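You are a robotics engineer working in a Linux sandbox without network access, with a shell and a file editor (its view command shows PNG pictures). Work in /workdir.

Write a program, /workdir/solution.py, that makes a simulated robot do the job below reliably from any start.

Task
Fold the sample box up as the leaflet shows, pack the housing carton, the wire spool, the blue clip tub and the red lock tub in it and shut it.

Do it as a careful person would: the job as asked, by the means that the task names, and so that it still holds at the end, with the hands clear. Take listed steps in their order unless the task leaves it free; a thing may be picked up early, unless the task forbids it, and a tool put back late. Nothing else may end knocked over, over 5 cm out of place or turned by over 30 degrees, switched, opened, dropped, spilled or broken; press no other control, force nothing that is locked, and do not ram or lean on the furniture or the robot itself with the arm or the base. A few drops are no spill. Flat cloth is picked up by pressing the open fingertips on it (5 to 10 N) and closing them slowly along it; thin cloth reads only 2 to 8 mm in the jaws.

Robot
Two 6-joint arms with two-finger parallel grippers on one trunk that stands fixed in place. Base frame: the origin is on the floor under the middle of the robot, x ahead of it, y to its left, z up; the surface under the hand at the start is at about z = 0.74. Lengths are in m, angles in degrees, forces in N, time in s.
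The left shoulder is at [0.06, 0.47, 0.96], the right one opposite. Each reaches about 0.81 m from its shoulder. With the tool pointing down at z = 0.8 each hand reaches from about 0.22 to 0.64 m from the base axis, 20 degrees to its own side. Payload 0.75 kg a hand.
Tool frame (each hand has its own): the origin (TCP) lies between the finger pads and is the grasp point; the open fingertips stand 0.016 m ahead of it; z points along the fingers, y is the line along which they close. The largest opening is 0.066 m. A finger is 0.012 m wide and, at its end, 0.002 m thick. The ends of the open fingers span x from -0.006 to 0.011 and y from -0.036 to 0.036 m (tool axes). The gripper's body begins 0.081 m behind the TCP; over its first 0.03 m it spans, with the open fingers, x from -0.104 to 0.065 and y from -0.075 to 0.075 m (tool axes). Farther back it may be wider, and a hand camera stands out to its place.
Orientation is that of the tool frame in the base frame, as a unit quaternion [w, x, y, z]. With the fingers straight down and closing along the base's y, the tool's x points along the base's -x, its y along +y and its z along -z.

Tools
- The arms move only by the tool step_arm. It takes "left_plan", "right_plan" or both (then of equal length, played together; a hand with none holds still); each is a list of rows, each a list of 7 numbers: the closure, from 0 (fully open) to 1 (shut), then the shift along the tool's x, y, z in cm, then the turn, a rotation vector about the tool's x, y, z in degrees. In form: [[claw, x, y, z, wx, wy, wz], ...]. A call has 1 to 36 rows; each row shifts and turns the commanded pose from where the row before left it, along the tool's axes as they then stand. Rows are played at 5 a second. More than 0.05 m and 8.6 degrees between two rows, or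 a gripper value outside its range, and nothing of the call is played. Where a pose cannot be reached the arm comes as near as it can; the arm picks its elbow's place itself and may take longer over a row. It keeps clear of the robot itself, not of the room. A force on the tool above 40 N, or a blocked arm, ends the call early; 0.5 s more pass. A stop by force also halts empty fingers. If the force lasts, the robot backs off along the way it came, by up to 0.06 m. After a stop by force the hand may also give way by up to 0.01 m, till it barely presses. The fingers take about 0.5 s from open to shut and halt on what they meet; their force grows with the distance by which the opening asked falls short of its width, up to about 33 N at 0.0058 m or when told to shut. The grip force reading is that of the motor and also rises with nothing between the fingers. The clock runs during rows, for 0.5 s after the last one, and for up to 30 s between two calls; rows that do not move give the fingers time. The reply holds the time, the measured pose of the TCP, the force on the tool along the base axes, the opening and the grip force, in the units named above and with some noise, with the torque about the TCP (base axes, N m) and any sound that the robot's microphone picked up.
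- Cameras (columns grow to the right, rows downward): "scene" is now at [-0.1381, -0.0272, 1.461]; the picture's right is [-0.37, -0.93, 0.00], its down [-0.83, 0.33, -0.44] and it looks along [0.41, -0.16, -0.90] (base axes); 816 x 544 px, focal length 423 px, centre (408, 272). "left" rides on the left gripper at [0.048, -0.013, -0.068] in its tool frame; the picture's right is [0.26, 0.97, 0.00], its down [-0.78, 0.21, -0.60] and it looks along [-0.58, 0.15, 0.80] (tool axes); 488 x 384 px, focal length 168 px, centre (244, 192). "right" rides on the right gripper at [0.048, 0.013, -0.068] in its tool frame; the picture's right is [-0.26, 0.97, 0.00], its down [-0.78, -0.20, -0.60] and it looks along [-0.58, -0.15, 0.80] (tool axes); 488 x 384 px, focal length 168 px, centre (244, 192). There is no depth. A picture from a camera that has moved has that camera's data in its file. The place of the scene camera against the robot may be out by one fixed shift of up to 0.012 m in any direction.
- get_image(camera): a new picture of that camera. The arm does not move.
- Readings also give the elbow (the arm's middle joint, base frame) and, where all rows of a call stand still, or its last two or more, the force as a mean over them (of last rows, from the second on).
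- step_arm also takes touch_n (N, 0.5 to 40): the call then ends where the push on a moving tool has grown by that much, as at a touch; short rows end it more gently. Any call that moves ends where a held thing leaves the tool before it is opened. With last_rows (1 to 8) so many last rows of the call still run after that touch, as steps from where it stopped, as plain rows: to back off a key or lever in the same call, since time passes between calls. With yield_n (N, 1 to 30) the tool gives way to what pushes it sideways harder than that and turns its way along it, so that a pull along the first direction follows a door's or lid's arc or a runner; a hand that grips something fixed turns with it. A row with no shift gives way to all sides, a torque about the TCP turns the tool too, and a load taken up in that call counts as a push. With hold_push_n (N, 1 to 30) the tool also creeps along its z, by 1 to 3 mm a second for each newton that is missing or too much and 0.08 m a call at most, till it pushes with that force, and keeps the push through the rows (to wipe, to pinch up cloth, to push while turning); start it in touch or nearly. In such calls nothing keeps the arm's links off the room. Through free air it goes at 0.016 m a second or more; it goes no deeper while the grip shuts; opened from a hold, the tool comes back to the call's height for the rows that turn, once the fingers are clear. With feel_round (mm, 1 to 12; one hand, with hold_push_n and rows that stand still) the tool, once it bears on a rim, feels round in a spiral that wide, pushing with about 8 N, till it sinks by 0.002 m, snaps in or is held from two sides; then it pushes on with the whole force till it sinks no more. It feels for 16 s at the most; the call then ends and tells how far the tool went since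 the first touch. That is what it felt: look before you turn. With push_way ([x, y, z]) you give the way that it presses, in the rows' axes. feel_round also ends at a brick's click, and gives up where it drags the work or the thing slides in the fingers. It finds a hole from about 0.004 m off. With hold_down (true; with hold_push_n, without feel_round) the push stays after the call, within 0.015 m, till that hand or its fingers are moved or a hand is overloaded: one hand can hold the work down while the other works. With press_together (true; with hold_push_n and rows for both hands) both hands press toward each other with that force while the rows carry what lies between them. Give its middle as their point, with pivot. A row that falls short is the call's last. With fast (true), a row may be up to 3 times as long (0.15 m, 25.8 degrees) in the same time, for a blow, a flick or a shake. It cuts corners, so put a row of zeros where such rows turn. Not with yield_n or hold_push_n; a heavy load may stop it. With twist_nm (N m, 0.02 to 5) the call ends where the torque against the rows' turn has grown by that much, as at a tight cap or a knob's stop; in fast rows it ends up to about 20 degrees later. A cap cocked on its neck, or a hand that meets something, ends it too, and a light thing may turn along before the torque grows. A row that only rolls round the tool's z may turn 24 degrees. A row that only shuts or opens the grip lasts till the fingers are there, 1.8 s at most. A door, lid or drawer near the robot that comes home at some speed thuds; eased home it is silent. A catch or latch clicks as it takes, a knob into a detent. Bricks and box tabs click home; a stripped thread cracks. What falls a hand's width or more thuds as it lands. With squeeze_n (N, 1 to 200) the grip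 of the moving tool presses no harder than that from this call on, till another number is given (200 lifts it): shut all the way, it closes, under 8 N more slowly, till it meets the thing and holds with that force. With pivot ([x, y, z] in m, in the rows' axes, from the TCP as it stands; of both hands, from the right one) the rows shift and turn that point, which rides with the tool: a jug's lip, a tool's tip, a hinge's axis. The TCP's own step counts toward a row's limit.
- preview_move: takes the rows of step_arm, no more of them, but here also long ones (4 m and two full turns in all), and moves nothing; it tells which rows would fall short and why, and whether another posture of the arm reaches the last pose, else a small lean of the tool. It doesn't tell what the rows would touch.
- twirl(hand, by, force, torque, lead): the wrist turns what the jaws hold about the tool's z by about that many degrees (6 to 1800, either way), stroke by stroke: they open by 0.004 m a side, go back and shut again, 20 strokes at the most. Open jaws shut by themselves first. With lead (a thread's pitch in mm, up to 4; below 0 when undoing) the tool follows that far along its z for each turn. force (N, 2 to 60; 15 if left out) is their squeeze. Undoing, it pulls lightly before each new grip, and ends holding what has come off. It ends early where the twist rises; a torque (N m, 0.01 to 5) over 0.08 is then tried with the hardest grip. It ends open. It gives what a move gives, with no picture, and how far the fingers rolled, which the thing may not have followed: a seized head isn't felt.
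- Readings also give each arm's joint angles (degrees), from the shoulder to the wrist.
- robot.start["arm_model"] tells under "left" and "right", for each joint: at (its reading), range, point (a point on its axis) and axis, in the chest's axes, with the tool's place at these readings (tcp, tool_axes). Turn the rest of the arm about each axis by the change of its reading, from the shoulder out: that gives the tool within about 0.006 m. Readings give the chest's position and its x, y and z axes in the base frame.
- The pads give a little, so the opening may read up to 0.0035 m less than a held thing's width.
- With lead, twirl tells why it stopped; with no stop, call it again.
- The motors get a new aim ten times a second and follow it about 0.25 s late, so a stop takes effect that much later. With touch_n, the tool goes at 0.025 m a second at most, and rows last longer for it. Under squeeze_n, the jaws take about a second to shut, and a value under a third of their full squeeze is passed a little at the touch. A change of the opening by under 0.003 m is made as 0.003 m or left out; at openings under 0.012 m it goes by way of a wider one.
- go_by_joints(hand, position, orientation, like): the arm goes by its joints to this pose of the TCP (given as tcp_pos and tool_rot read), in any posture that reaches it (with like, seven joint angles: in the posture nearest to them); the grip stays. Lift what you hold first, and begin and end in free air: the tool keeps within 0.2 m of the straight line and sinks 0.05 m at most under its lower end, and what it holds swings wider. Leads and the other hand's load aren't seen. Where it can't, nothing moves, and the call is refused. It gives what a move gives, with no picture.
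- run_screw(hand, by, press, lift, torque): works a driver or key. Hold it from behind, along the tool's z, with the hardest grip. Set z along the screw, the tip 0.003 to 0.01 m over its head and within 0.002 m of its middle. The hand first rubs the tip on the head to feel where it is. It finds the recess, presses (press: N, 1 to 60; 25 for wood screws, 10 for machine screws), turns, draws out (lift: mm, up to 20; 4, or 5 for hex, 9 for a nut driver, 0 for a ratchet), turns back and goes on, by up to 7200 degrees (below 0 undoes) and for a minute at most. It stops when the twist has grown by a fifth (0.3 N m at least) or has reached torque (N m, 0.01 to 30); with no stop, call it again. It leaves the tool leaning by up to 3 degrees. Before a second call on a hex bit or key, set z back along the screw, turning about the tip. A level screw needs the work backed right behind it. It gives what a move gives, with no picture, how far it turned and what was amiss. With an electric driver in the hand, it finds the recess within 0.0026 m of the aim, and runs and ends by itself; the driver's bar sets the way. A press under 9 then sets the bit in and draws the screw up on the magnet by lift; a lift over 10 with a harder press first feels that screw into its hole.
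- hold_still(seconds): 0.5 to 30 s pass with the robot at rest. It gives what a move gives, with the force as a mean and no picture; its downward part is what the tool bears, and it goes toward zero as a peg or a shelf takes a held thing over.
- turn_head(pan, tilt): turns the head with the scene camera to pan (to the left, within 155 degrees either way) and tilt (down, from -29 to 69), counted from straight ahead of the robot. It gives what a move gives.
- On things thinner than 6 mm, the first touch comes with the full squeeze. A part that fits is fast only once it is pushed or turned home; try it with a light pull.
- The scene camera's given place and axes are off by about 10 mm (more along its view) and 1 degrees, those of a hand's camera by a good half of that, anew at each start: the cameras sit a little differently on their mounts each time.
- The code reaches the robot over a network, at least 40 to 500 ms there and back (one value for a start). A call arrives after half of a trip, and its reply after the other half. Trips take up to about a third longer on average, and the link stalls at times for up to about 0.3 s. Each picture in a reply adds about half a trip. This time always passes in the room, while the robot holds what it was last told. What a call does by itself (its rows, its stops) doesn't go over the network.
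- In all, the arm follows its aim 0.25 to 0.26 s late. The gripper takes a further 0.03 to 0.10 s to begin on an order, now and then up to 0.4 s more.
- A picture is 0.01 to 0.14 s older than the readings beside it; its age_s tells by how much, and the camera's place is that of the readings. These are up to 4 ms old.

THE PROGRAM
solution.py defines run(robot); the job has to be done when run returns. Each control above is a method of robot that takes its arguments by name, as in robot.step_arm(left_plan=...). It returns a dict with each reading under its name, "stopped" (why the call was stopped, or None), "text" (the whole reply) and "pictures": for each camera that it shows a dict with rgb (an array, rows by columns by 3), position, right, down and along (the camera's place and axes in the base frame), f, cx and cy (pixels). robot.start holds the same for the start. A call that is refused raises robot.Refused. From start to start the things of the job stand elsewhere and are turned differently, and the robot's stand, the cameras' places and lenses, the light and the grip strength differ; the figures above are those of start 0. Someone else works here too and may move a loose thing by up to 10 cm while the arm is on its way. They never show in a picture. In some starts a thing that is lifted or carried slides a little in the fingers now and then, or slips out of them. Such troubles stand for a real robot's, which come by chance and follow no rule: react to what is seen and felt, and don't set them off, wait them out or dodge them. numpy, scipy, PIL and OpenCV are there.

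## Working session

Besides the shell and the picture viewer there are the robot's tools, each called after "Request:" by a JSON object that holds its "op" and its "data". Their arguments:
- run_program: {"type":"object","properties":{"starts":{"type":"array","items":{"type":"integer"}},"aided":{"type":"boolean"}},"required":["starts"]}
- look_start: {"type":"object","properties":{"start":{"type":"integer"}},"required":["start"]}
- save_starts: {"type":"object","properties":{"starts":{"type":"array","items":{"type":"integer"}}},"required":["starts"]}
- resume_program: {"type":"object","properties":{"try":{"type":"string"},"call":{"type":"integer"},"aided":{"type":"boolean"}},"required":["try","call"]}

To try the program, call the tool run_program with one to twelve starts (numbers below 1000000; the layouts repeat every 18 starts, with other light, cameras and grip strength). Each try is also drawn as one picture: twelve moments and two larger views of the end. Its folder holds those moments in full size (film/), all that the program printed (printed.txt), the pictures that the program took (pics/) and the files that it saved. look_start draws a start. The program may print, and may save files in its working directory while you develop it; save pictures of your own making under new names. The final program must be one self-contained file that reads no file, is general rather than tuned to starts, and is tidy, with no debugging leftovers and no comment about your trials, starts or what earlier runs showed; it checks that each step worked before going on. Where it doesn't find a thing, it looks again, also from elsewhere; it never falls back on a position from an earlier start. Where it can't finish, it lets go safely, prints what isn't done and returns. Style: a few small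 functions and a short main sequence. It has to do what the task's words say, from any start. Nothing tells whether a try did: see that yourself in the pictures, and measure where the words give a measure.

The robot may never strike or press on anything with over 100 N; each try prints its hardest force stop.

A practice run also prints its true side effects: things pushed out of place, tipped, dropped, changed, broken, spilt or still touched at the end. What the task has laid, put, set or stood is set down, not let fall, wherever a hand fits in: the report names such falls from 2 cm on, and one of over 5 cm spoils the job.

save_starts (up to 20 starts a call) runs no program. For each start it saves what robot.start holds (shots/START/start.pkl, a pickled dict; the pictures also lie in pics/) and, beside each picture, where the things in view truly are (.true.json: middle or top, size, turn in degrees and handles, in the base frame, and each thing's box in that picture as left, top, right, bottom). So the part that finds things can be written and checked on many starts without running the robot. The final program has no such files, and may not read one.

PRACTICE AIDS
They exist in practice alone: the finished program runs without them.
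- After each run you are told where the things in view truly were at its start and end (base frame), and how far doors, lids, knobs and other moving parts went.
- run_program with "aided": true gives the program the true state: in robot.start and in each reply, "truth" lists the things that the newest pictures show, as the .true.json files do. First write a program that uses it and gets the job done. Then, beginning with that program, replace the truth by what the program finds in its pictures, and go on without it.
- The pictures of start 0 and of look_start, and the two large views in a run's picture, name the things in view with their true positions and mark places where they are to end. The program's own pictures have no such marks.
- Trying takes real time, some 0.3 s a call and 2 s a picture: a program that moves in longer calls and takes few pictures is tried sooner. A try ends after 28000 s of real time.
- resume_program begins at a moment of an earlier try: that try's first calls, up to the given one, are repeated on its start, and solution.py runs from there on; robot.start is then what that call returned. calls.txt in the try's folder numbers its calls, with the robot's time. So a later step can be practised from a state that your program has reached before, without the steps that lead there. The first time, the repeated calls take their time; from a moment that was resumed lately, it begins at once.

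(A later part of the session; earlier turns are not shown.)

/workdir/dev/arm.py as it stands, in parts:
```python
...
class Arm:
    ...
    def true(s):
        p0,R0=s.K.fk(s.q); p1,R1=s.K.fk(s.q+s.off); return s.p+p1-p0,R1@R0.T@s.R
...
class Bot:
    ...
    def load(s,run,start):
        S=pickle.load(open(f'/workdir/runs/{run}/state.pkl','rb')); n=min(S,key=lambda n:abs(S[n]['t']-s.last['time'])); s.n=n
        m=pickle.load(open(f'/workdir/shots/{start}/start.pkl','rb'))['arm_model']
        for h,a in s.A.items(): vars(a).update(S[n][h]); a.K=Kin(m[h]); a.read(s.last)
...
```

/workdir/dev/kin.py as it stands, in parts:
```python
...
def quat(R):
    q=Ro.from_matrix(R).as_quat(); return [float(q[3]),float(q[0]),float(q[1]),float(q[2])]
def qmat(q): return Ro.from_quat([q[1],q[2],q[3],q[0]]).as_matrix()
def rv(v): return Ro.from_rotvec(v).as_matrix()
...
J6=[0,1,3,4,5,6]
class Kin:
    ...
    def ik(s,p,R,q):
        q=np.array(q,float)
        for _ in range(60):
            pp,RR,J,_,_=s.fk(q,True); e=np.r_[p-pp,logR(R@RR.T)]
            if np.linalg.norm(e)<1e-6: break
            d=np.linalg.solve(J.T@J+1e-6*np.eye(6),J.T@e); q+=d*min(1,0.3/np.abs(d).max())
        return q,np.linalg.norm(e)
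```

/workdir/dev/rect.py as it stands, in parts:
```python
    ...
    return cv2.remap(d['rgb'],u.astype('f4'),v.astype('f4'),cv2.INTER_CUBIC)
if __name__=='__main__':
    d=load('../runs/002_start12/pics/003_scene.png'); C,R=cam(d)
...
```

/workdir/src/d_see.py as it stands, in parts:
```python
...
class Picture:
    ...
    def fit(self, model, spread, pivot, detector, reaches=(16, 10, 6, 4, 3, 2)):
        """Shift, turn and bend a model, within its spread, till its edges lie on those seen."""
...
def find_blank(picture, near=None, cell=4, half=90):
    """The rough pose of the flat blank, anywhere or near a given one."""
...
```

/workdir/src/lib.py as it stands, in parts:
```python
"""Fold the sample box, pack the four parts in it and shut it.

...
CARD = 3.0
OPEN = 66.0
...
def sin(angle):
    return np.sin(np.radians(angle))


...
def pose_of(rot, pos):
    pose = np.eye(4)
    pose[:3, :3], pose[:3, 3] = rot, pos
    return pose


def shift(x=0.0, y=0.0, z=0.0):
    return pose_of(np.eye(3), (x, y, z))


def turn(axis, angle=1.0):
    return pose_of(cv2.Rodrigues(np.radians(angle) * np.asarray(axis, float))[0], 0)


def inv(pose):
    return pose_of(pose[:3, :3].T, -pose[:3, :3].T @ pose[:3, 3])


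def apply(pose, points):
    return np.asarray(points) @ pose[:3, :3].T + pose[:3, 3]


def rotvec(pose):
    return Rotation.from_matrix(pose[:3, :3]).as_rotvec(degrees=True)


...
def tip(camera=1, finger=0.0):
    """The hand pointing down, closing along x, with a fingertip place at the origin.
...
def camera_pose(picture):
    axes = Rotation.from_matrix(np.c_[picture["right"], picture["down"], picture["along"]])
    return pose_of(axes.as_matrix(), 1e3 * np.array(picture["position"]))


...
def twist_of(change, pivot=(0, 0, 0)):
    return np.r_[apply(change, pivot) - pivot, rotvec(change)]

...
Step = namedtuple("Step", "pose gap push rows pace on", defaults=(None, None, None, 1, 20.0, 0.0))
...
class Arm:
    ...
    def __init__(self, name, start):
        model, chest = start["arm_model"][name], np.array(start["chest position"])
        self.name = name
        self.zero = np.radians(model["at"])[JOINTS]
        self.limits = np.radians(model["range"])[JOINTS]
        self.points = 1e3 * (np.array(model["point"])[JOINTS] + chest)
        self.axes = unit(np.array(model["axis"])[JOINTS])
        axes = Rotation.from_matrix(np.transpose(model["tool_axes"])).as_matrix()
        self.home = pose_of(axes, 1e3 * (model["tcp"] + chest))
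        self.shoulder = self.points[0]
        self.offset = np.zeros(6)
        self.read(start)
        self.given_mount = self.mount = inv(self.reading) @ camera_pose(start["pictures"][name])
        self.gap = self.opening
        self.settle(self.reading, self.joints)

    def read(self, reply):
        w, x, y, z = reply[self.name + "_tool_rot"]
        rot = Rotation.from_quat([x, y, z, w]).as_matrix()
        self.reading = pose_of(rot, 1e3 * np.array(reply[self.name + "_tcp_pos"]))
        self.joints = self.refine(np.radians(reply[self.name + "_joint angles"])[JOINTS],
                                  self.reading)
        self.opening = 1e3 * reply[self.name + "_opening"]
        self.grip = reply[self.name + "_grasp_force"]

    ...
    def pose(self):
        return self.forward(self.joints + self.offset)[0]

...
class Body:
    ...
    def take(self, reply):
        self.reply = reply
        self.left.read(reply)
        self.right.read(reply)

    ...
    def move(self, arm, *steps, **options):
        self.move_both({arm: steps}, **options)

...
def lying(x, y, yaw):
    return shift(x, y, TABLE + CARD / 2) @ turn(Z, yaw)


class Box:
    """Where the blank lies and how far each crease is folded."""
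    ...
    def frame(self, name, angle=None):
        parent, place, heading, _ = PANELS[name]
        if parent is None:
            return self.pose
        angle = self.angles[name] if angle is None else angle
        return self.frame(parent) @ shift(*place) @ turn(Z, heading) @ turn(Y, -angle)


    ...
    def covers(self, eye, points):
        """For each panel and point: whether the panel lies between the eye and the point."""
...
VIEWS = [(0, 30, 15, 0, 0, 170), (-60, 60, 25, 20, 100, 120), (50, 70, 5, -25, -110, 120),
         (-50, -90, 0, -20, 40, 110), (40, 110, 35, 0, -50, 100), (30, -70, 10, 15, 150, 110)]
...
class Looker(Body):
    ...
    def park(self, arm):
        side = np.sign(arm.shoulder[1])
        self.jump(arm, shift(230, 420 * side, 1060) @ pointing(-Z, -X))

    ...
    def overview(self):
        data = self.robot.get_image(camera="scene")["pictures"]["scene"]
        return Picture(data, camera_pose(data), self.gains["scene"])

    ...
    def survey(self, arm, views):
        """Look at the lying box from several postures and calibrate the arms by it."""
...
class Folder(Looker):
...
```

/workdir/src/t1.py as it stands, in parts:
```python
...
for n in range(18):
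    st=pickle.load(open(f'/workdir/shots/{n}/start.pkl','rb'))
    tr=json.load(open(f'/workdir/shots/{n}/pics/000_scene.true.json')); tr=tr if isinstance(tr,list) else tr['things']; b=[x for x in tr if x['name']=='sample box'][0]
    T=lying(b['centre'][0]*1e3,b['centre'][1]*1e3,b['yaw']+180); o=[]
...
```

```bash
cd /workdir/src; cat > dev.py <<'E'
from lib import *
import pickle,sys,os,shutil,glob
NAMES={'right side':'near side','left side':'far side','right front ear':'near front ear','left front ear':'far front ear','right back ear':'near back ear','left back ear':'far back ear','front wall':'front','wall top':'top','inner wall':'inner','back wall':'back','lid':'lid','lid flap':'flap','left lid wing':'far wing','right lid wing':'near wing'}
np.set_printoptions(suppress=True,precision=1,linewidth=200)
def short(n): return ''.join(w[0] for w in n.split()) if ' ' in n else n
fm=lambda v,d=0:','.join(f'{x:.{d}f}' for x in v)
class Link:
    def __init__(s,robot,owner): s.r,s.o,s.Refused=robot,owner,robot.Refused
    def __getattr__(s,k):
        def f(**a):
            s.o.n+=1; r=getattr(s.r,k)(**a); s.o.learn(r); return r
        return f
class Dev(Folder):
    def __init__(s,robot,resume=None):
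        s.out=open('out.txt','w'); s.states={}; shutil.copy('/workdir/src/lib.py','lib_copy.txt')
        if resume:
            S=pickle.load(open(sorted(glob.glob(f'/workdir/runs/{resume}*/state.pkl'))[-1],'rb')); t=min(S,key=lambda t:abs(t-robot.start['time'])); s.states={k:v for k,v in S.items() if k<=t}
            vars(s).update(pickle.loads(S[t])); s.robot=Link(robot,s); s.say('resumed at',t,robot.start['time']); s.shown={}; s.learn(robot.start); s.take(robot.start)
        else:
            s.truth=Box(lying(0,0,0)); s.tilt=0; s.shown={}; s.n=0; s.things={}; s.learn(robot.start); Folder.__init__(s,Link(robot,s),robot.start)
    def say(s,*a): print(s.n,*a,file=s.out,flush=True)
    def learn(s,r):
        s.truth=Box(s.truth.pose,s.truth.angles)
        for x in r.get('truth') or []:
            if x['name']=='sample box': s.truth.pose=lying(x['centre'][0]*1e3,x['centre'][1]*1e3,x['yaw']+180); s.tilt=(round(x['centre'][2]*1e3-741.5),x['tilt'])
            elif x['name'][11:] in NAMES: s.truth.angles[NAMES[x['name'][11:]]]=x['now']
            else: s.things[x['name']]=x
    def save(s):
        s.states[s.reply['time']]=pickle.dumps({k:v for k,v in vars(s).items() if k not in('out','states','robot','brightest')}|{'brightest':{}}); pickle.dump(s.states,open('state.pkl','wb'))
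    def jump(s,*a): Folder.jump(s,*a); s.save()
    def move_both(s,plans,**k):
        try: Folder.move_both(s,plans,**k); s.save()
        finally:
            f=sys._getframe(1)
            while f.f_code.co_name in('move','move_both'): f=f.f_back
            for a in plans: s.note(f.f_code.co_name,a)
    def cheat(s,pose=True): s.box=Box(s.truth.pose if pose else s.box.pose,s.truth.angles)
    def picture(s,arm):
        p=Folder.picture(s,arm); os.makedirs('d',exist_ok=True); pickle.dump(dict(pose=p.pose,tool=arm.pose,gains=s.gains[arm.name],box=s.box,truth=s.truth,tilt=s.tilt,gap=arm.opening,things=s.things),open(f'd/{s.n:03d}_{arm.name}.pkl','wb')); return p
    def note_fit(s,arm,picture,fit):
        m=fit.model
        if isinstance(m,Box):
            d=inv(s.truth.pose)@m.pose; s.say('fit',arm.name[0],f's{fit.support:.2f}',fm(d[:3,3],1),fm(rotvec(d),1),*[f'{short(k)}={v:.0f}/{s.truth.angles[k]:.0f}' for k,v in m.angles.items() if abs(v-s.truth.angles[k])>2.5])
        else: s.say('fingers',f's{fit.support:.2f}',fm(twist_of(m.pose),1))
    def note(s,tag,a):
        b=s.truth; Bi=inv(b.pose); p=apply(Bi@a.pose,(3.4,0,16)); e=p-apply(Bi@a.aim,(3.4,0,16))
        now={short(k):round(v) for k,v in b.angles.items()}; now['@']=fm([*b.pose[:2,3],rotvec(b.pose)[2]])+(str(s.tilt) if s.tilt and (abs(s.tilt[0])>1 or s.tilt[1]) else '')
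        d=' '.join(f'{k}={v}' for k,v in now.items() if (v!=s.shown.get(k) if k=='@' else abs(v-s.shown.get(k,0))>1 and not s.shown.update({k:v}))); s.shown['@']=now['@']
        ex=[l for l in s.reply['text'].split('\n') if any(w in l for w in('sound','click','thud','hear','stopped in','out of reach'))]
        r=Bi[:3,:3]@rotvec(a.pose@inv(a.aim))
        s.say(tag[:8],a.name[0],fm(p),'e',fm(e),*(['r',fm(r)] if np.abs(r).max()>1.5 else []),f'g{a.opening:.0f}/{a.grip:.0f} F{np.linalg.norm(s.reply[a.name+"_contact_force"]):.0f}',d,*[x[:70] for x in ex])
    def begin(s):
        s.box=Box(find_blank(s.overview())) if 0 else None
        s.park(s.left); s.park(s.right); s.robot.turn_head(pan=0,tilt=58); s.box=Box(find_blank(s.overview())); s.stays=[s.box.pose]
        s.survey(s.right,VIEWS); s.park(s.right); s.survey(s.left,VIEWS); s.park(s.left)
        for a in (s.left,s.right): s.say(a.name,np.degrees(a.offset),twist_of(a.mount@inv(a.given_mount),a.mount[:3,3]))
        s.say('box',twist_of(inv(s.truth.pose)@s.box.pose))
E
cat > mk.sh <<'E'
#!/bin/bash
cd /workdir/src; cat a_base.py b_arm.py c_box.py d_see.py e_look.py f_fold.py > lib.py; (echo "import sys; sys.dont_write_bytecode=True; sys.path.insert(0,'/workdir/src'); from dev import *"; cat "$@") > ../solution.py; python3 -B -c "import dev"
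E
cat > e2.py <<'E'
def flip(s,arm,name,along,camera,clear=6,N=21,on=18,sq=13,pre=-2.6):
    crease=s.box.frame(name,0)@shift(0,along,CARD/2)
    def hand(x,z,lean,gap): return crease@shift(x,0,z)@turn(Y,-lean)@tip(camera,-gap/2)
    x=47.2+clear-OPEN
    s.move(arm,Step(hand(x,30,pre,OPEN),OPEN))
    p=s.picture(arm); f=p.fit(s.box,np.r_[6,6,1,.4,.4,2,[.2]*14],arm.pose[:3,3],p.card_edge); s.note_fit(arm,p,f); s.box=f.model
    crease=s.box.frame(name,0)@shift(0,along,CARD/2)
    s.move(arm,Step(hand(x,0,pre,OPEN),pace=9),Step(push=N,on=-on*camera,rows=2))
    p=s.picture(arm); f=p.fit(s.box,np.r_[4,4,3,2,2,2,[.2]*14],arm.pose[:3,3],p.card_edge); s.note_fit(arm,p,f)
    for sg in(-1,1): s.say('tip',apply(inv(f.model.pose)@arm.pose,(3.4,sg*camera*arm.opening/2,16)),apply(inv(s.box.pose)@arm.pose,(3.4,sg*camera*arm.opening/2,16)))
    s.move(arm,Step(gap=0),Step(rows=2),squeeze_n=sq); s.picture(arm)
    for lean in (0,3,7,12,20,30):
        x=apply(inv(crease)@arm.pose,(0,-camera*arm.opening/2,16))[0]
        s.move(arm,Step(hand(x,0,lean,arm.opening),push=17,on=-28*camera,rows=2))
        if lean==7: s.picture(arm)
        if arm.opening<40: break
    arm.gap=gap=arm.opening; ok=s.truth.angles[name]>10
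    s.move(arm,Step(push=4,on=-26*camera,rows=2),Step(hand(x,4,lean,gap+6),gap+6,push=0,rows=2),Step(hand(x,8,lean,gap+16),gap+16,rows=2),Step(hand(x,45,0,gap+16)),squeeze_n=200)
    return ok
def run(robot):
    F=Dev(robot); R=F.right; F.begin()
    top=F.box.pose@shift(0,-20,1.5)@tip(-1); F.jump(R,shift(z=80)@top)
    d=shift(350-F.box.pose[0,3],-110-F.box.pose[1,3])
    F.move(R,Step(top,40,pace=12),Step(push=8),Step(d@top,pace=10),Step(push=0),Step(shift(z=60)@d@top)); F.cheat()
    flip(F,R,'far side',-45,-1) or flip(F,R,'far side',-45,-1,pre=-4.5,on=10,N=22,sq=10)
E
./mk.sh e2.py; cd ../dev; cat > fake.py <<'E'
import sys,pickle,json,numpy as np,runpy,os
sys.path.insert(0,'/workdir/dev'); sys.path.insert(0,'/workdir/src'); sys.dont_write_bytecode=True
from kin import *
import lib
class Fake:
    """kinematics only; pictures are flat renderings of the program's own idea of the box"""
    class Refused(Exception): pass
    def __init__(s,n):
        s.start=pickle.load(open(f'/workdir/shots/{n}/start.pkl','rb')); d=json.load(open(f'/workdir/shots/{n}/pics/000_scene.true.json')); s.start['truth']=d if isinstance(d,list) else d['things']
        s.r=dict(s.start); s.K={h:Kin(s.start['arm_model'][h]) for h in ('left','right')}; s.t=0; s.Q={h:[] for h in s.K}
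        s.mount={h:lib.inv(s.tool(h))@lib.camera_pose(s.start['pictures'][h]) for h in s.K}
    def tool(s,h): return lib.pose_of(qmat(s.r[h+'_tool_rot']),1e3*np.array(s.r[h+'_tcp_pos']))
    def put(s,h,p,R,like=None):
        q,e=s.K[h].ik(p,R,np.radians(like or s.r[h+'_joint angles'])[J6]); s.Q[h].append(np.degrees(q))
        s.r.update({h+'_tcp_pos':list(p),h+'_tool_rot':quat(R),h+'_joint angles':list(np.degrees(np.insert(q,2,0)))})
    def go_by_joints(s,hand,position,orientation,like=None): s.put(hand,np.array(position),qmat(orientation),like); s.t+=2; return dict(s.r)
    def step_arm(s,left_plan=None,right_plan=None,**k):
        for h,pl in (('left',left_plan),('right',right_plan)):
            for row in pl or []:
                assert np.linalg.norm(row[1:4])<=5 and np.linalg.norm(row[4:])<=8.6 and 0<=row[0]<=1,row
                R=qmat(s.r[h+'_tool_rot']); s.put(h,s.r[h+'_tcp_pos']+R@row[1:4]/100,R@rv(np.radians(row[4:]))); s.r[h+'_opening']=.066*(1-row[0]) if row[0]<1 else .045
        s.t+=len(left_plan or right_plan)*.2+.8; return dict(s.r)
    def get_image(s,camera):
        d=dict(s.start['pictures'][camera])
        if camera!='scene':
            C=s.tool(camera)@s.mount[camera]; d.update(position=C[:3,3]/1e3,right=C[:3,0],down=C[:3,1],along=C[:3,2])
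            b=[x for x in s.r['truth'] if x['name']=='sample box'][0]; B=lib.Box(lib.lying(b['centre'][0]*1e3,b['centre'][1]*1e3,b['yaw']+180))
            v,u=np.mgrid[:384,:488]; ray=np.c_[(u.ravel()+.5-d['cx'])/d['f'],(v.ravel()+.5-d['cy'])/d['f'],np.ones(u.size)]
            m=B.covers(C[:3,3],lib.apply(C,ray*900)).any(0).reshape(384,488); d['rgb']=np.where(m[...,None],[140,113,82],[105,105,105]).astype('u1')
        return dict(pictures={camera:d},truth=s.r['truth'])
    def turn_head(s,**k): return dict(s.r)
    def hold_still(s,**k): return dict(s.r)
if __name__=='__main__':
    os.makedirs('/tmp/f',exist_ok=True); os.chdir('/tmp/f'); F=Fake(int(sys.argv[1]) if len(sys.argv)>1 else 17); runpy.run_path('/workdir/solution.py')['run'](F)
    print('ok',round(F.t),'s')
    for h,Q in F.Q.items():
        if Q: print(h,np.min(Q,0).round(),np.max(Q,0).round())
E
time python3 fake.py 1; head -24 /tmp/f/out.txt
```

```text
ok 68 s
left [  16.  -35.   72.  -42.    7. -113.] [ 82.  32. 121.  39.  94.  82.]
right [ 16. -35.  68. -53.   9. -87.] [ 69.  53. 121.  47.  94. 125.]
6 fit r s0.76 -0.1,0.1,0.7 0.0,-0.0,-0.0
8 fit r s0.83 2.5,1.3,-0.5 0.1,-0.5,0.5
10 fit r s0.76 -0.9,1.4,-0.5 0.0,0.2,0.3
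12 fit r s0.83 -0.5,0.5,-0.1 -0.0,-0.2,-0.1
14 fit r s0.67 -0.6,0.6,-0.5 0.1,0.0,-0.0
16 fit r s0.90 -0.2,0.0,0.0 0.0,0.1,-0.0
16 fingers s0.00 0.0,0.0,0.0,0.0,0.0,0.0
19 fit l s0.87 -0.2,0.3,0.7 -0.1,-0.2,-0.0
21 fit l s0.86 -0.6,1.2,-0.6 -0.0,0.0,0.2
23 fit l s0.74 -1.5,1.2,-0.3 0.2,0.1,0.2
25 fit l s0.87 -2.1,2.7,-0.6 0.1,0.3,0.0
27 fit l s0.81 -0.5,0.3,-0.3 -0.0,-0.0,0.1
29 fit l s0.86 -1.2,0.1,0.1 -0.1,-0.0,0.0
29 fingers s0.00 0.0,0.0,0.0,0.0,0.0,0.0
30 left [ 0.1 -0.   0.1  0.   0.   0.1] [-0.4  0.3  0.3  0.   0.1 -0. ]
30 right [ 0.1 -0.1  0.1  0.  -0.1  0. ] [-0.4 -0.   0.3 -0.   0.1 -0. ]
30 box [-0.8  0.5  0.   0.   0.   0. ]
32 run r 20,-24,82 e 8,5,21 r 2,-2,0 g40/0 F1 @=337,-103,8
33 flip r 111,-44,36 e 4,1,6 g66/0 F1 
34 fit r s0.77 -0.6,0.7,-0.1 -0.0,-0.0,0.0
35 flip r 95,-53,-24 e -11,-9,-24 r -2,2,1 g66/0 F1 
36 fit r s0.76 -0.8,0.8,-0.2 -0.1,0.0,0.0
36 tip [ 63.1 -54.1 -21.7] [ 62.9 -54.  -21.8]
36 tip [128.9 -53.3 -26.6] [128.8 -53.1 -26.7]
real	0m11.766s
user	0m18.553s
sys	0m0.475s
```

Request:
{"op": "run_program", "data": {"starts": [1,3,15,17], "aided": true}}

```text
start 1: the program ran to its end; ended at 92 s after 57 calls; force stops 0; side effects: none; picture: runs/021_start1/film.png
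truly, at the start (base frame, m): sample box middle [0.337, -0.103, 0.741], turned -172.0 degrees; housing carton middle [0.46, 0.242, 0.751], turned 18.0 degrees; sample box inside top [0.338, -0.105, 0.743], turned -172.0 degrees; wire spool middle [0.278, 0.184, 0.751], turned -10.0 degrees; blue clip tub middle [0.364, 0.157, 0.751], turned 83.0 degrees; red lock tub middle [0.591, 0.126, 0.751], turned 45.0 degrees; sample box right side middle [0.228, -0.119, 0.741], turned to 0.0 degrees (shut 90.0, open 0.0); sample box right front ear middle [0.213, -0.013, 0.741], turned to -0.0 degrees (shut 90.0, open 0.0); sample box front wall middle [0.322, 0.001, 0.741], turned to -0.0 degrees (shut 90.0, open 0.0); sample box wall top middle [0.318, 0.028, 0.741], turned to -0.0 degrees (shut 90.0, open 0.0); sample box inner wall middle [0.314, 0.054, 0.741], turned to 0.0 degrees (shut 90.0, open 0.0); sample box right back ear middle [0.244, -0.223, 0.741], turned to 0.0 degrees (shut 90.0, open 0.0); sample box back wall middle [0.353, -0.207, 0.741], turned to -0.0 degrees (shut 90.0, open 0.0); black test lead middle [0.348, 0.329, 0.743]; sample box left side middle [0.446, -0.087, 0.741], turned to 0.0 degrees (shut 90.0, open 0.0); sample box left front ear middle [0.43, 0.019, 0.741], turned to -0.0 degrees (shut 90.0, open 0.0)
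truly, at the end (base frame, m): sample box middle [0.338, -0.104, 0.741], turned -175.0 degrees; housing carton middle [0.46, 0.242, 0.751], turned 18.0 degrees; sample box inside top [0.338, -0.105, 0.743], turned -175.0 degrees; wire spool middle [0.278, 0.184, 0.751], turned -10.0 degrees; blue clip tub middle [0.364, 0.157, 0.751], turned 83.0 degrees; red lock tub middle [0.591, 0.126, 0.751], turned 45.0 degrees; sample box left side middle [0.447, -0.094, 0.745], turned to 9.3 degrees (shut 90.0, open 0.0); sample box left back ear middle [0.456, -0.198, 0.745], turned to 0.2 degrees (shut 90.0, open 0.0); sample box back wall middle [0.347, -0.209, 0.742], turned to 0.1 degrees (shut 90.0, open 0.0); sample box left front ear middle [0.437, 0.013, 0.745], turned to -0.0 degrees (shut 90.0, open 0.0); sample box left lid wing middle [0.456, -0.302, 0.742], turned to 0.0 degrees (shut 90.0, open 0.0); sample box front wall middle [0.328, 0.001, 0.742], turned to 0.3 degrees (shut 90.0, open 0.0); sample box lid middle [0.356, -0.308, 0.742], turned to -0.1 degrees (shut 90.0, open 0.0); sample box wall top middle [0.326, 0.028, 0.742], turned to 0.0 degrees (shut 90.0, open 0.0); sample box inner wall middle [0.323, 0.054, 0.742], turned to 0.0 degrees (shut 90.0, open 0.0); sample box right side middle [0.228, -0.114, 0.742], turned to 0.3 degrees (shut 90.0, open 0.0)
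truly, parts that move: sample box right side turns from 90 (shut) to 0 (open) degrees: 0 at the start, 0 to 0.3 on the way, 0.3 at the end; sample box right front ear turns from 90 (shut) to 0 (open) degrees: -0 at the start, -0 to -0 on the way, 0 at the end; sample box front wall turns from 90 (shut) to 0 (open) degrees: -0 at the start, -0 to 0.4 on the way, 0.3 at the end; sample box wall top turns from 90 (shut) to 0 (open) degrees: -0 at the start, -0 to -0 on the way, 0 at the end; sample box inner wall turns from 90 (shut) to 0 (open) degrees: 0 at the start, 0 to 0 on the way, 0 at the end; sample box right back ear turns from 90 (shut) to 0 (open) degrees: 0 at the start, 0 to 0.2 on the way, 0.2 at the end; sample box back wall turns from 90 (shut) to 0 (open) degrees: -0 at the start, -0 to 0.1 on the way, 0.1 at the end; sample box left side turns from 90 (shut) to 0 (open) degrees: 0 at the start, 0 to 31.3 on the way, 9.3 at the end

start 3: the program ran to its end; ended at 100 s after 60 calls; force stops 0; side effects: none; picture: runs/021_start3/film.png
truly, at the start (base frame, m): sample box middle [0.35, -0.116, 0.741], turned -158.0 degrees; housing carton middle [0.304, 0.216, 0.751], turned 91.0 degrees; sample box inside top [0.351, -0.117, 0.743], turned -158.0 degrees; wire spool middle [0.548, 0.074, 0.751], turned 131.0 degrees; blue clip tub middle [0.396, 0.13, 0.751], turned -26.0 degrees; red lock tub middle [0.436, 0.231, 0.751], turned -134.0 degrees; black lead plug middle [0.467, 0.352, 0.746], turned -90.0 degrees; red lead plug middle [0.467, 0.404, 0.746], turned -90.0 degrees; black lead plug middle [0.467, 0.306, 0.746], turned -90.0 degrees; red lead plug middle [0.467, 0.45, 0.746], turned -90.0 degrees; sample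 box front wall middle [0.311, -0.018, 0.741], turned to -0.0 degrees (shut 90.0, open 0.0); sample box wall top middle [0.301, 0.007, 0.741], turned to -0.0 degrees (shut 90.0, open 0.0); green lead plug middle [0.467, 0.502, 0.746], turned -90.0 degrees; black test lead middle [0.348, 0.329, 0.743]; red test lead middle [0.348, 0.427, 0.743]; sample box left side middle [0.453, -0.075, 0.741], turned to 0.0 degrees (shut 90.0, open 0.0)
truly, at the end (base frame, m): sample box middle [0.33, -0.12, 0.741], turned -162.0 degrees; housing carton middle [0.304, 0.216, 0.751], turned 91.0 degrees; sample box inside top [0.33, -0.122, 0.743], turned -162.0 degrees; wire spool middle [0.548, 0.074, 0.751], turned 131.0 degrees; blue clip tub middle [0.396, 0.13, 0.751], turned -26.0 degrees; red lock tub middle [0.436, 0.231, 0.751], turned -134.0 degrees; sample box left side middle [0.434, -0.086, 0.747], turned to 13.2 degrees (shut 90.0, open 0.0); sample box left back ear middle [0.466, -0.186, 0.747], turned to 0.2 degrees (shut 90.0, open 0.0); sample box back wall middle [0.362, -0.22, 0.742], turned to 0.0 degrees (shut 90.0, open 0.0); sample box left front ear middle [0.401, 0.016, 0.747], turned to -0.0 degrees (shut 90.0, open 0.0); sample box left lid wing middle [0.489, -0.287, 0.742], turned to 0.0 degrees (shut 90.0, open 0.0); sample box front wall middle [0.297, -0.02, 0.742], turned to 0.2 degrees (shut 90.0, open 0.0); sample box lid middle [0.393, -0.315, 0.742], turned to -0.0 degrees (shut 90.0, open 0.0); sample box wall top middle [0.289, 0.006, 0.742], turned to -0.0 degrees (shut 90.0, open 0.0); sample box inner wall middle [0.281, 0.031, 0.742], turned to -0.0 degrees (shut 90.0, open 0.0); sample box right side middle [0.225, -0.154, 0.742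], turned to 0.3 degrees (shut 90.0, open 0.0)
truly, parts that move: sample box front wall turns from 90 (shut) to 0 (open) degrees: -0 at the start, -0 to 0.4 on the way, 0.2 at the end; sample box wall top turns from 90 (shut) to 0 (open) degrees: -0 at the start, -0 to -0 on the way, -0 at the end; sample box left side turns from 90 (shut) to 0 (open) degrees: 0 at the start, 0 to 36.7 on the way, 13.2 at the end; sample box inner wall turns from 90 (shut) to 0 (open) degrees: 0 at the start, 0 to 0 on the way, -0 at the end; sample box left front ear turns from 90 (shut) to 0 (open) degrees: -0 at the start, -0 to -0 on the way, -0 at the end; sample box right side turns from 90 (shut) to 0 (open) degrees: 0 at the start, 0 to 0.3 on the way, 0.3 at the end; sample box right front ear turns from 90 (shut) to 0 (open) degrees: -0 at the start, -0 to -0 on the way, -0 at the end; sample box back wall turns from 90 (shut) to 0 (open) degrees: -0 at the start, -0 to 0.2 on the way, 0 at the end

start 15: the program ran to its end; ended at 110 s after 56 calls; force stops 0; side effects: none; picture: runs/021_start15/film.png
truly, at the start (base frame, m): sample box middle [0.397, -0.085, 0.741], turned 154.0 degrees; housing carton middle [0.427, 0.2, 0.751], turned 137.0 degrees; sample box inside top [0.396, -0.087, 0.743], turned 154.0 degrees; wire spool middle [0.561, 0.115, 0.751], turned 86.0 degrees; blue clip tub middle [0.521, 0.298, 0.751], turned 116.0 degrees; red lock tub middle [0.502, 0.197, 0.751], turned 92.0 degrees; sample box right front ear middle [0.346, 0.06, 0.741], turned to -0.0 degrees (shut 90.0, open 0.0); sample box inner wall middle [0.467, 0.057, 0.741], turned to 0.0 degrees (shut 90.0, open 0.0); sample box wall top middle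 [0.456, 0.033, 0.741], turned to -0.0 degrees (shut 90.0, open 0.0); sample box right side middle [0.298, -0.037, 0.741], turned to 0.0 degrees (shut 90.0, open 0.0); sample box front wall middle [0.444, 0.009, 0.741], turned to -0.0 degrees (shut 90.0, open 0.0); sample box right back ear middle [0.252, -0.131, 0.741], turned to 0.0 degrees (shut 90.0, open 0.0); black test lead middle [0.398, 0.429, 0.743]; black lead plug middle [0.517, 0.406, 0.746], turned -90.0 degrees; sample box back wall middle [0.351, -0.18, 0.741], turned to -0.0 degrees (shut 90.0, open 0.0); sample box right lid wing middle [0.215, -0.228, 0.741], turned to 0.0 degrees (shut 90.0, open 0.0)
truly, at the end (base frame, m): sample box middle [0.374, -0.111, 0.741], turned 154.0 degrees; housing carton middle [0.427, 0.2, 0.751], turned 137.0 degrees; sample box inside top [0.374, -0.112, 0.743], turned 154.0 degrees; wire spool middle [0.561, 0.115, 0.751], turned 86.0 degrees; blue clip tub middle [0.521, 0.298, 0.751], turned 116.0 degrees; red lock tub middle [0.502, 0.197, 0.751], turned 92.0 degrees; sample box left side middle [0.473, -0.159, 0.742], turned to 0.1 degrees (shut 90.0, open 0.0); sample box left back ear middle [0.427, -0.253, 0.742], turned to 0.4 degrees (shut 90.0, open 0.0); sample box back wall middle [0.328, -0.205, 0.742], turned to 0.0 degrees (shut 90.0, open 0.0); sample box left front ear middle [0.52, -0.063, 0.742], turned to 0.0 degrees (shut 90.0, open 0.0); sample box left lid wing middle [0.373, -0.342, 0.742], turned to 0.0 degrees (shut 90.0, open 0.0); sample box front wall middle [0.421, -0.016, 0.742], turned to 0.1 degrees (shut 90.0, open 0.0); sample box lid middle [0.284, -0.295, 0.742], turned to -0.0 degrees (shut 90.0, open 0.0); sample box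 wall top middle [0.433, 0.008, 0.742], turned to 0.0 degrees (shut 90.0, open 0.0); sample box right side middle [0.275, -0.062, 0.742], turned to 0.1 degrees (shut 90.0, open 0.0); sample box inner wall middle [0.444, 0.032, 0.742], turned to 0.0 degrees (shut 90.0, open 0.0)
truly, parts that move: sample box right front ear turns from 90 (shut) to 0 (open) degrees: -0 at the start, -0 to -0 on the way, 0 at the end; sample box inner wall turns from 90 (shut) to 0 (open) degrees: 0 at the start, 0 to 0 on the way, 0 at the end; sample box wall top turns from 90 (shut) to 0 (open) degrees: -0 at the start, -0 to -0 on the way, 0 at the end; sample box right side turns from 90 (shut) to 0 (open) degrees: 0 at the start, 0 to 0.2 on the way, 0.1 at the end; sample box front wall turns from 90 (shut) to 0 (open) degrees: -0 at the start, -0 to 0.2 on the way, 0.1 at the end; sample box right back ear turns from 90 (shut) to 0 (open) degrees: 0 at the start, 0 to 0.1 on the way, 0.1 at the end; sample box back wall turns from 90 (shut) to 0 (open) degrees: -0 at the start, -0 to 0.2 on the way, 0 at the end; sample box right lid wing turns from 90 (shut) to 0 (open) degrees: 0 at the start, 0 to 0 on the way, 0 at the end

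start 17: the program ran to its end; ended at 101 s after 58 calls; force stops 0; side effects: none; picture: runs/021_start17/film.png
truly, at the start (base frame, m): sample box middle [0.405, -0.088, 0.741], turned -167.0 degrees; housing carton middle [0.526, 0.156, 0.751], turned 96.0 degrees; sample box inside top [0.406, -0.09, 0.743], turned -167.0 degrees; wire spool middle [0.642, 0.203, 0.751], turned 96.0 degrees; blue clip tub middle [0.338, 0.178, 0.751], turned 103.0 degrees; red lock tub middle [0.302, 0.339, 0.751], turned -3.0 degrees; sample box right side middle [0.298, -0.113, 0.741], turned to 0.0 degrees (shut 90.0, open 0.0); sample box front wall middle [0.381, 0.014, 0.741], turned to -0.0 degrees (shut 90.0, open 0.0); sample box right front ear middle [0.274, -0.009, 0.741], turned to -0.0 degrees (shut 90.0, open 0.0); sample box wall top middle [0.375, 0.041, 0.741], turned to -0.0 degrees (shut 90.0, open 0.0); sample box inner wall middle [0.369, 0.066, 0.741], turned to 0.0 degrees (shut 90.0, open 0.0); sample box back wall middle [0.43, -0.19, 0.741], turned to -0.0 degrees (shut 90.0, open 0.0); sample box right back ear middle [0.323, -0.215, 0.741], turned to 0.0 degrees (shut 90.0, open 0.0); sample box left side middle [0.513, -0.063, 0.741], turned to 0.0 degrees (shut 90.0, open 0.0); sample box left front ear middle [0.488, 0.042, 0.741], turned to -0.0 degrees (shut 90.0, open 0.0); black lead plug middle [0.467, 0.406, 0.746], turned -90.0 degrees
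truly, at the end (base frame, m): sample box middle [0.355, -0.102, 0.741], turned -166.0 degrees; housing carton middle [0.526, 0.156, 0.751], turned 96.0 degrees; sample box inside top [0.355, -0.104, 0.743], turned -166.0 degrees; wire spool middle [0.642, 0.203, 0.751], turned 96.0 degrees; blue clip tub middle [0.338, 0.178, 0.751], turned 103.0 degrees; red lock tub middle [0.302, 0.339, 0.751], turned -3.0 degrees; sample box left side middle [0.462, -0.076, 0.744], turned to 5.5 degrees (shut 90.0, open 0.0); sample box left back ear middle [0.486, -0.178, 0.744], turned to 0.3 degrees (shut 90.0, open 0.0); sample box back wall middle [0.38, -0.205, 0.742], turned to 0.0 degrees (shut 90.0, open 0.0); sample box left front ear middle [0.436, 0.028, 0.744], turned to 0.0 degrees (shut 90.0, open 0.0); sample box front wall middle [0.33, 0.0, 0.742], turned to 0.2 degrees (shut 90.0, open 0.0); sample box left lid wing middle [0.502, -0.281, 0.742], turned to 0.0 degrees (shut 90.0, open 0.0); sample box lid middle [0.404, -0.302, 0.742], turned to -0.0 degrees (shut 90.0, open 0.0); sample box wall top middle [0.323, 0.026, 0.742], turned to -0.0 degrees (shut 90.0, open 0.0); sample box right side middle [0.248, -0.128, 0.742], turned to 0.4 degrees (shut 90.0, open 0.0); sample box right back ear middle [0.273, -0.23, 0.742], turned to 0.2 degrees (shut 90.0, open 0.0)
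truly, parts that move: sample box right side turns from 90 (shut) to 0 (open) degrees: 0 at the start, 0 to 0.4 on the way, 0.4 at the end; sample box front wall turns from 90 (shut) to 0 (open) degrees: -0 at the start, -0 to 0.3 on the way, 0.2 at the end; sample box right front ear turns from 90 (shut) to 0 (open) degrees: -0 at the start, -0 to -0 on the way, -0 at the end; sample box wall top turns from 90 (shut) to 0 (open) degrees: -0 at the start, -0 to -0 on the way, -0 at the end; sample box inner wall turns from 90 (shut) to 0 (open) degrees: 0 at the start, 0 to 0 on the way, -0 at the end; sample box back wall turns from 90 (shut) to 0 (open) degrees: -0 at the start, -0 to 0.2 on the way, 0 at the end; sample box right back ear turns from 90 (shut) to 0 (open) degrees: 0 at the start, 0 to 0.2 on the way, 0.2 at the end; sample box left side turns from 90 (shut) to 0 (open) degrees: 0 at the start, 0 to 15.9 on the way, 5.5 at the end
```

```bash
cd /workdir; for r in $(ls -d runs/02[1-4]*); do echo == $r; cat $r/out.txt; done
```

```text
== runs/021_start1
6 fit r s0.81 13.6,-6.7,-2.2 -4.5,-2.4,3.7
8 fit r s0.87 0.4,4.4,-5.6 -0.8,0.6,-0.2
10 fit r s0.87 0.7,9.1,-0.2 -0.2,-0.4,0.4
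12 fit r s0.91 -1.0,7.8,0.2 -0.1,-0.2,1.0
14 fit r s0.84 -3.4,12.1,0.1 -0.1,0.1,1.5
16 fit r s0.87 -2.3,12.8,0.3 -0.2,-0.2,1.5
16 fingers s0.77 1.3,0.7,1.1,0.1,-0.2,0.1
19 fit l s0.82 3.1,-1.6,-3.6 1.2,-4.2,-2.9
21 fit l s0.86 6.9,2.3,3.7 0.1,-0.3,0.9
23 fit l s0.79 2.5,4.2,1.4 -0.1,-0.1,1.5
25 fit l s0.85 3.3,6.0,-0.6 0.2,-0.5,1.0
27 fit l s0.82 1.8,5.1,-0.7 0.3,-0.4,0.8
29 fit l s0.86 1.9,4.2,-0.5 0.2,-0.1,0.8
29 fingers s0.47 0.6,-1.0,-0.4,-0.1,0.0,0.0
30 left [-1.8 -0.9  1.1  4.   0.5  0.8] [-0.5  1.6 -0.7  0.1 -0.4 -0.2]
30 right [-1.3 -0.8  0.7  5.5 -1.4 -1.2] [ 4.7 -0.3 -2.2 -0.1  0.3  0.1]
30 box [0.8 3.9 0.  0.  0.  0.9]
32 run r 6,-26,60 e -1,-1,-2 g40/0 F8 @=343,-106,8
33 flip r 106,-45,29 e -1,-0,-1 g66/0 F18 
34 fit r s0.88 1.5,5.2,0.7 -0.0,-0.0,0.6
35 flip r 108,-39,1 e 0,-1,0 g65/0 F30 @=344,-106,8
36 fit r s0.87 1.5,5.4,1.3 -0.2,0.1,0.6
36 tip [ 73.2 -44.3   0.9] [ 74.3 -44.2   1.4]
36 tip [138.  -44.5  -1.8] [139.  -44.5  -1.5]
37 flip r 106,-39,1 e 0,0,-0 g60/11 F31 @=346,-105,8
39 flip r 105,-39,2 e -1,0,-0 g60/11 F19 fs=4
40 flip r 105,-39,4 e -0,0,-0 g59/12 F20 fs=8
41 flip r 95,-40,3 e -8,0,-3 g18/1 F8 fs=0 @=348,-104,8
43 flip r 91,-42,39 e -2,-2,-9 g34/0 F12 @=345,-105,8
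44 flip r 105,-40,29 e -1,-1,-1 g66/0 F20 
45 fit r s0.87 1.4,5.4,1.2 -0.1,0.0,0.3
46 flip r 110,-38,2 e 2,1,2 g64/0 F35 
47 fit r s0.87 1.9,5.4,1.2 -0.2,0.1,0.2
47 tip [ 75.5 -42.4   2.8] [ 76.  -42.5   2.8]
47 tip [139.7 -43.2  -1.8] [140.2 -43.4  -1.8]
48 flip r 112,-38,1 e 7,0,1 g47/10 F23 @=349,-105,8
50 flip r 112,-38,2 e -0,0,-1 g46/9 F20 fs=4 @=348,-105,8
51 flip r 112,-38,3 e -0,0,-1 g46/8 F22 fs=6
52 flip r 111,-39,5 e -1,-0,-1 g46/9 F22 fs=10
54 flip r 111,-38,7 e -2,-1,-1 g46/8 F20 fs=15 @=346,-105,7
55 flip r 111,-38,9 e -4,-2,-1 r 1,1,-2 g44/10 F18 fs=22 @=342,-105,6
56 flip r 109,-38,13 e -3,-3,-1 r 2,2,-3 g44/9 F17 fs=31 @=340,-104,5
57 flip r 124,-35,46 e -0,-0,-2 g60/0 F18 fs=9 @=338,-104,5
== runs/021_start15
6 fit r s0.85 -1.8,9.8,-6.6 -0.1,-0.0,-0.8
8 fit r s0.91 2.8,5.7,-2.9 0.1,0.3,-0.4
10 fit r s0.92 -0.5,-5.0,0.2 -0.2,-0.3,-1.0
12 fit r s0.84 -0.5,-3.9,-0.4 -0.1,-0.3,-0.3
14 fit r s0.87 -1.9,-1.7,-0.3 0.1,0.1,-0.2
16 fit r s0.79 -1.7,-1.0,0.4 -0.0,-0.1,-0.3
16 fingers s0.77 0.2,-0.5,-0.9,0.2,-0.2,-0.2
19 fit l s0.71 -9.7,-9.4,7.9 -1.8,-0.0,1.7
21 fit l s0.82 -4.7,14.5,-0.2 0.0,0.1,0.3
23 fit l s0.81 2.7,1.2,2.8 -0.2,-0.1,0.0
25 fit l s0.71 -3.6,-0.3,-1.3 -0.1,0.2,-0.0
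27 fit l s0.73 -2.5,-1.0,-0.4 -0.1,-0.0,-0.3
29 fit l s0.79 -2.7,-1.5,0.6 -0.0,-0.0,-0.1
29 fingers s0.77 -0.5,0.4,-0.4,0.2,-0.1,-0.4
30 left [ 0.4  0.2 -0.2 -1.2  0.9 -0.9] [-5.7 10.1  6.6 -0.1 -0.2  0.4]
30 right [ 0.1 -0.5  0.8  0.5 -0.6 -1.1] [ 7.3 -3.1 -8.7  0.3  0.1  0.2]
30 box [-2.2 -0.9  0.   0.   0.  -0.2]
32 run r -11,-33,59 e -2,-2,-2 g40/0 F6 @=363,-104,-26
33 flip r 106,-47,28 e -1,-2,-2 g66/0 F15 
34 fit r s0.88 -2.2,0.4,-0.2 0.1,-0.1,0.2
35 flip r 104,-47,-1 e -0,-2,-1 g66/0 F26 
36 fit r s0.88 -1.6,0.5,-0.7 0.1,-0.1,0.1
36 tip [ 72.8 -48.2   1.1] [ 73.4 -48.1   0.6]
36 tip [138.3 -48.   -1.6] [138.8 -48.   -2.1]
37 flip r 101,-47,-1 e -3,-2,-1 g60/12 F29 @=364,-104,-26
39 flip r 100,-47,1 e -0,-2,-1 g60/12 F18 fs=4
40 flip r 101,-47,3 e 0,-2,-0 g59/11 F17 fs=8
41 flip r 100,-47,4 e -2,-3,-1 g48/0 F15 fs=0 @=362,-104,-26
43 flip r 81,-49,1 e -5,-4,-5 g0/0 F11 @=373,-108,-26
44 flip r 73,-47,44 e 1,-3,-3 g16/0 F8 @=372,-108,-26
45 flip r 95,-46,29 e 0,-2,0 g66/0 F16 
46 fit r s0.88 -2.1,0.2,0.0 0.1,-0.1,-0.0
47 flip r 105,-46,-0 e 0,-1,1 g64/0 F32 
48 fit r s0.88 -1.4,0.3,-0.6 0.1,-0.1,-0.0
48 tip [ 73.9 -46.8   2.6] [ 74.5 -46.7   2. ]
48 tip [138.1 -46.6  -1.8] [138.8 -46.7  -2.4]
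49 flip r 106,-46,-1 e 7,-1,0 g50/8 F29 @=377,-111,-26
51 flip r 105,-46,1 e -0,-1,-0 g50/10 F15 fs=4
52 flip r 105,-46,2 e 0,-2,-0 g50/9 F18 fs=7
53 flip r 106,-46,4 e -0,-2,-1 g50/8 F18 fs=10 @=376,-111,-26
55 flip r 98,-47,5 e -6,-3,-2 g36/0 F13 fs=0 @=377,-111,-26
56 flip r 109,-44,45 e 0,-1,-1 g52/0 F7 @=374,-111,-26
== runs/021_start17
6 fit r s0.83 -6.9,9.1,-0.8 3.0,1.2,0.2
8 fit r s0.90 10.6,-1.6,2.5 0.6,-1.7,2.2
10 fit r s0.82 -3.4,-7.0,-1.3 -0.0,1.0,0.9
12 fit r s0.84 -0.0,-5.8,-0.7 -0.1,0.1,0.4
14 fit r s0.80 1.3,-6.5,-0.1 0.2,0.1,0.2
16 fit r s0.89 1.0,-10.2,-1.4 -0.1,0.4,-0.1
16 fingers s0.77 1.3,-0.8,-0.9,0.5,-0.1,-0.5
19 fit l s0.93 -1.3,19.2,-2.6 2.4,0.5,1.5
21 fit l s0.92 -0.1,-9.3,6.6 -1.5,-0.6,0.2
23 fit l s0.88 4.5,-8.5,1.1 0.3,0.2,-0.1
25 fit l s0.94 -2.8,-6.4,-0.9 0.1,0.4,-0.2
27 fit l s0.90 0.4,-7.0,-0.1 -0.2,0.1,-0.2
29 fit l s0.93 -0.3,-7.8,0.4 -0.4,0.0,0.0
29 fingers s0.67 -1.0,-0.9,0.5,-0.4,-0.1,0.2
30 left [ 0.3  0.2 -0.4  1.2 -1.5 -2.3] [-5.9  2.6  8.4  0.2 -0.9 -0.4]
30 right [ 0.5  0.3 -0.1 -3.5  0.4  1.5] [-1.5 -1.6 -3.6  0.2  0.4  0.6]
30 box [-0.4 -6.5  0.   0.   0.  -0. ]
32 run r -10,-26,60 e -1,1,-1 g40/0 F8 @=355,-101,16
33 flip r 107,-46,29 e -0,-1,-1 g66/0 F23 
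34 fit r s0.86 -1.9,-6.1,0.2 0.1,0.2,-0.6
35 flip r 105,-53,-1 e 1,-1,-1 g66/0 F34 
36 fit r s0.87 -1.6,-6.6,-0.6 0.2,0.3,-0.6
36 tip [ 72.1 -45.6   1.2] [ 72.4 -46.    0.2]
36 tip [138.1 -45.2  -1.4] [138.5 -45.5  -2.5]
37 flip r 102,-53,-1 e -1,-1,-1 g60/12 F29 @=356,-101,16
39 flip r 102,-53,1 e 2,-1,-0 g60/12 F22 fs=4
40 flip r 102,-53,2 e -0,-1,-1 g60/11 F21 fs=8
41 flip r 100,-52,3 e -3,-1,-1 g46/0 F12 fs=0 @=355,-102,16
43 flip r 85,-52,2 e -5,-1,-4 g14/0 F15 @=362,-99,15
44 flip r 86,-52,45 e -1,-1,-2 g30/0 F18 @=358,-101,16
45 flip r 101,-53,28 e -0,-2,-0 g66/0 F21 
46 fit r s0.84 -1.4,-6.1,0.0 0.2,0.2,-0.7
47 flip r 106,-53,-1 e 1,-1,1 g64/0 F31 
48 fit r s0.87 -1.1,-6.4,-0.4 0.2,0.3,-0.6
48 tip [ 73.7 -46.5   3. ] [ 74.  -46.6   2.5]
48 tip [137.6 -45.9  -1.5] [137.9 -46.   -2.1]
49 flip r 107,-54,-1 e 6,-2,0 r -1,-2,1 g51/9 F29 @=362,-100,16
51 flip r 107,-53,1 e 1,-2,-0 g50/8 F23 fs=4 @=361,-101,16
52 flip r 107,-54,2 e -0,-2,-0 g50/7 F22 fs=7
53 flip r 107,-52,4 e -1,-3,-0 g50/10 F22 fs=11 @=361,-101,15
55 flip r 106,-53,6 e -2,-4,-0 g50/8 F19 fs=16 @=358,-102,15
56 flip r 106,-52,8 e -6,-4,-1 g41/0 F10 fs=6 @=351,-103,14
57 flip r 88,-53,3 e -12,-4,-8 r 0,2,-2 g0/0 F5 @=355,-102,14
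58 flip r 90,-49,44 e -1,-0,-2 g16/0 F18 
== runs/021_start3
6 fit r s0.83 0.9,-7.4,-0.3 -1.6,0.8,-0.4
8 fit r s0.87 5.6,-9.3,-2.6 -0.6,1.0,-1.5
10 fit r s0.88 8.0,-6.0,-0.6 -0.1,0.7,-0.5
12 fit r s0.90 8.8,-2.9,-1.0 -0.3,-0.1,-0.3
14 fit r s0.85 7.1,-1.2,-0.3 -0.0,-0.1,0.0
16 fit r s0.90 6.5,-0.5,-0.6 -0.0,0.1,0.1
16 fingers s0.78 -0.4,0.8,0.1,0.2,-0.2,-0.0
19 fit l s0.88 2.3,6.8,0.2 1.0,-2.4,-3.1
21 fit l s0.89 6.9,7.3,-5.0 0.8,0.0,0.3
23 fit l s0.83 5.6,2.3,0.7 0.7,0.0,0.8
25 fit l s0.84 5.1,3.5,-0.9 0.3,0.1,0.4
27 fit l s0.85 6.8,2.4,-0.4 -0.1,-0.3,0.4
29 fit l s0.85 4.6,2.3,-0.1 0.1,-0.1,0.4
29 fingers s0.76 0.9,0.6,0.3,-0.4,-0.2,0.4
30 left [-0.4 -0.6  0.5  0.9 -0.9  2.7] [ 0.5  2.6  5.2  0.3  0.3 -0.4]
30 right [ 0.   0.1 -0.1  1.5 -1.9 -1.7] [ 1.8 -1.8  0.4 -0.3  0.5  0.2]
30 box [5.8 2.2 0.  0.  0.  0.4]
32 run r 1,-15,59 e -1,1,-2 g40/0 F7 @=350,-115,22
33 flip r 105,-44,29 e -2,1,-1 g66/0 F17 
34 fit r s0.87 6.0,2.5,-0.2 0.1,0.0,0.4
35 flip r 113,-42,-1 e -0,0,-0 g64/0 F38 @=350,-114,22
36 fit r s0.85 6.8,1.7,0.1 0.1,0.2,0.4
36 tip [ 74.6 -44.8   1.2] [ 75.7 -44.8   1.2]
36 tip [138.7 -44.9  -1.5] [139.9 -44.8  -1.7]
37 flip r 110,-42,-1 e 0,1,-0 g58/11 F31 @=353,-113,22
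39 flip r 114,-42,1 e 0,0,0 g50/8 F7 fs=4 @=351,-114,22
40 flip r 116,-42,2 e -0,0,-1 g44/13 F20 fs=6 @=349,-115,22
41 flip r 116,-42,4 e -1,0,0 g44/11 F20 fs=10 @=348,-115,22
43 flip r 116,-41,6 e -3,-1,0 g44/11 F18 fs=14 @=347,-116,21
44 flip r 115,-41,9 e -4,-2,-0 g44/12 F18 fs=21 @=344,-116,20
45 flip r 103,-42,6 e -10,-3,-6 r 0,2,-2 g20/0 F7 fs=5
46 flip r 113,-39,44 e 0,1,-2 g36/0 F17 @=343,-116,20
47 flip r 121,-38,28 e -0,1,-1 g66/0 F21 
48 fit r s0.79 6.0,1.8,0.5 0.1,0.1,0.4 fs=-0/5
49 flip r 113,-43,0 e 0,-0,1 g64/0 F31 
50 fit r s0.77 6.7,-0.2,0.7 0.2,-0.2,0.4 fs=0/5
50 tip [ 75.2 -43.1   1.1] [ 76.  -45.    1.7]
50 tip [139.4 -43.3  -3.4] [140.1 -45.1  -2.5]
51 flip r 113,-43,-1 e 3,-0,0 g50/8 F24 @=346,-115,20
53 flip r 113,-43,1 e -1,-0,-1 g50/10 F19 fs=9
54 flip r 112,-43,2 e -2,-1,-1 g50/8 F21 fs=12 @=345,-116,20
55 flip r 113,-41,4 e -2,-2,-1 g50/8 F19 fs=16 @=343,-117,19
57 flip r 114,-41,6 e -3,-2,-1 g46/6 F16 fs=20 @=340,-118,19
58 flip r 114,-43,8 e -5,-3,-1 r 1,1,-2 g44/9 F16 fs=27 @=334,-120,19
59 flip r 113,-41,12 e -5,-4,-0 r 1,1,-2 g44/8 F15 fs=37 @=330,-120,17
60 flip r 127,-39,46 e -1,-1,-1 g60/0 F17 fs=13 @=330,-120,18
```

```bash
cd /workdir/src; cat > e3.py <<'E'
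def run(robot):
    s=Dev(robot,'021_start17'); arm=s.right; camera=-1; name='far side'
    crease=s.box.frame(name,0)@shift(0,-45,CARD/2); s.note=lambda *a:None
    def hand(x,z,lean,gap): return crease@shift(x,0,z)@turn(Y,-lean)@tip(camera,-gap/2)
    def rep(t):
        P=inv(crease)@arm.pose; a,b=[apply(P,(3.4,sg*camera*arm.opening/2,16)) for sg in(-1,1)]; th=s.truth.angles[name]
        s.say(t,fm(a[::2],1),'|',fm(b[::2],1),f'lean {np.degrees(np.arcsin(P[0,2])):.1f} g{arm.opening:.1f}/{arm.grip:.0f} th {th} edge z {47.2*sin(th)-1.5:.1f}')
    rep('')
    for lean in (-1,0,1,2,2,2,3,4,5,5,6,7,8,9):
        x=apply(inv(crease)@arm.pose,(0,-camera*arm.opening/2,16))[0]
        s.move(arm,Step(hand(x,0,lean,arm.opening),push=17,on=-28*camera,rows=1)); rep(lean)
        if lean in(-1,1,3,5,7): s.picture(arm)
        if arm.opening<40: break
E
./mk.sh e3.py
```

```text
(no output)
```

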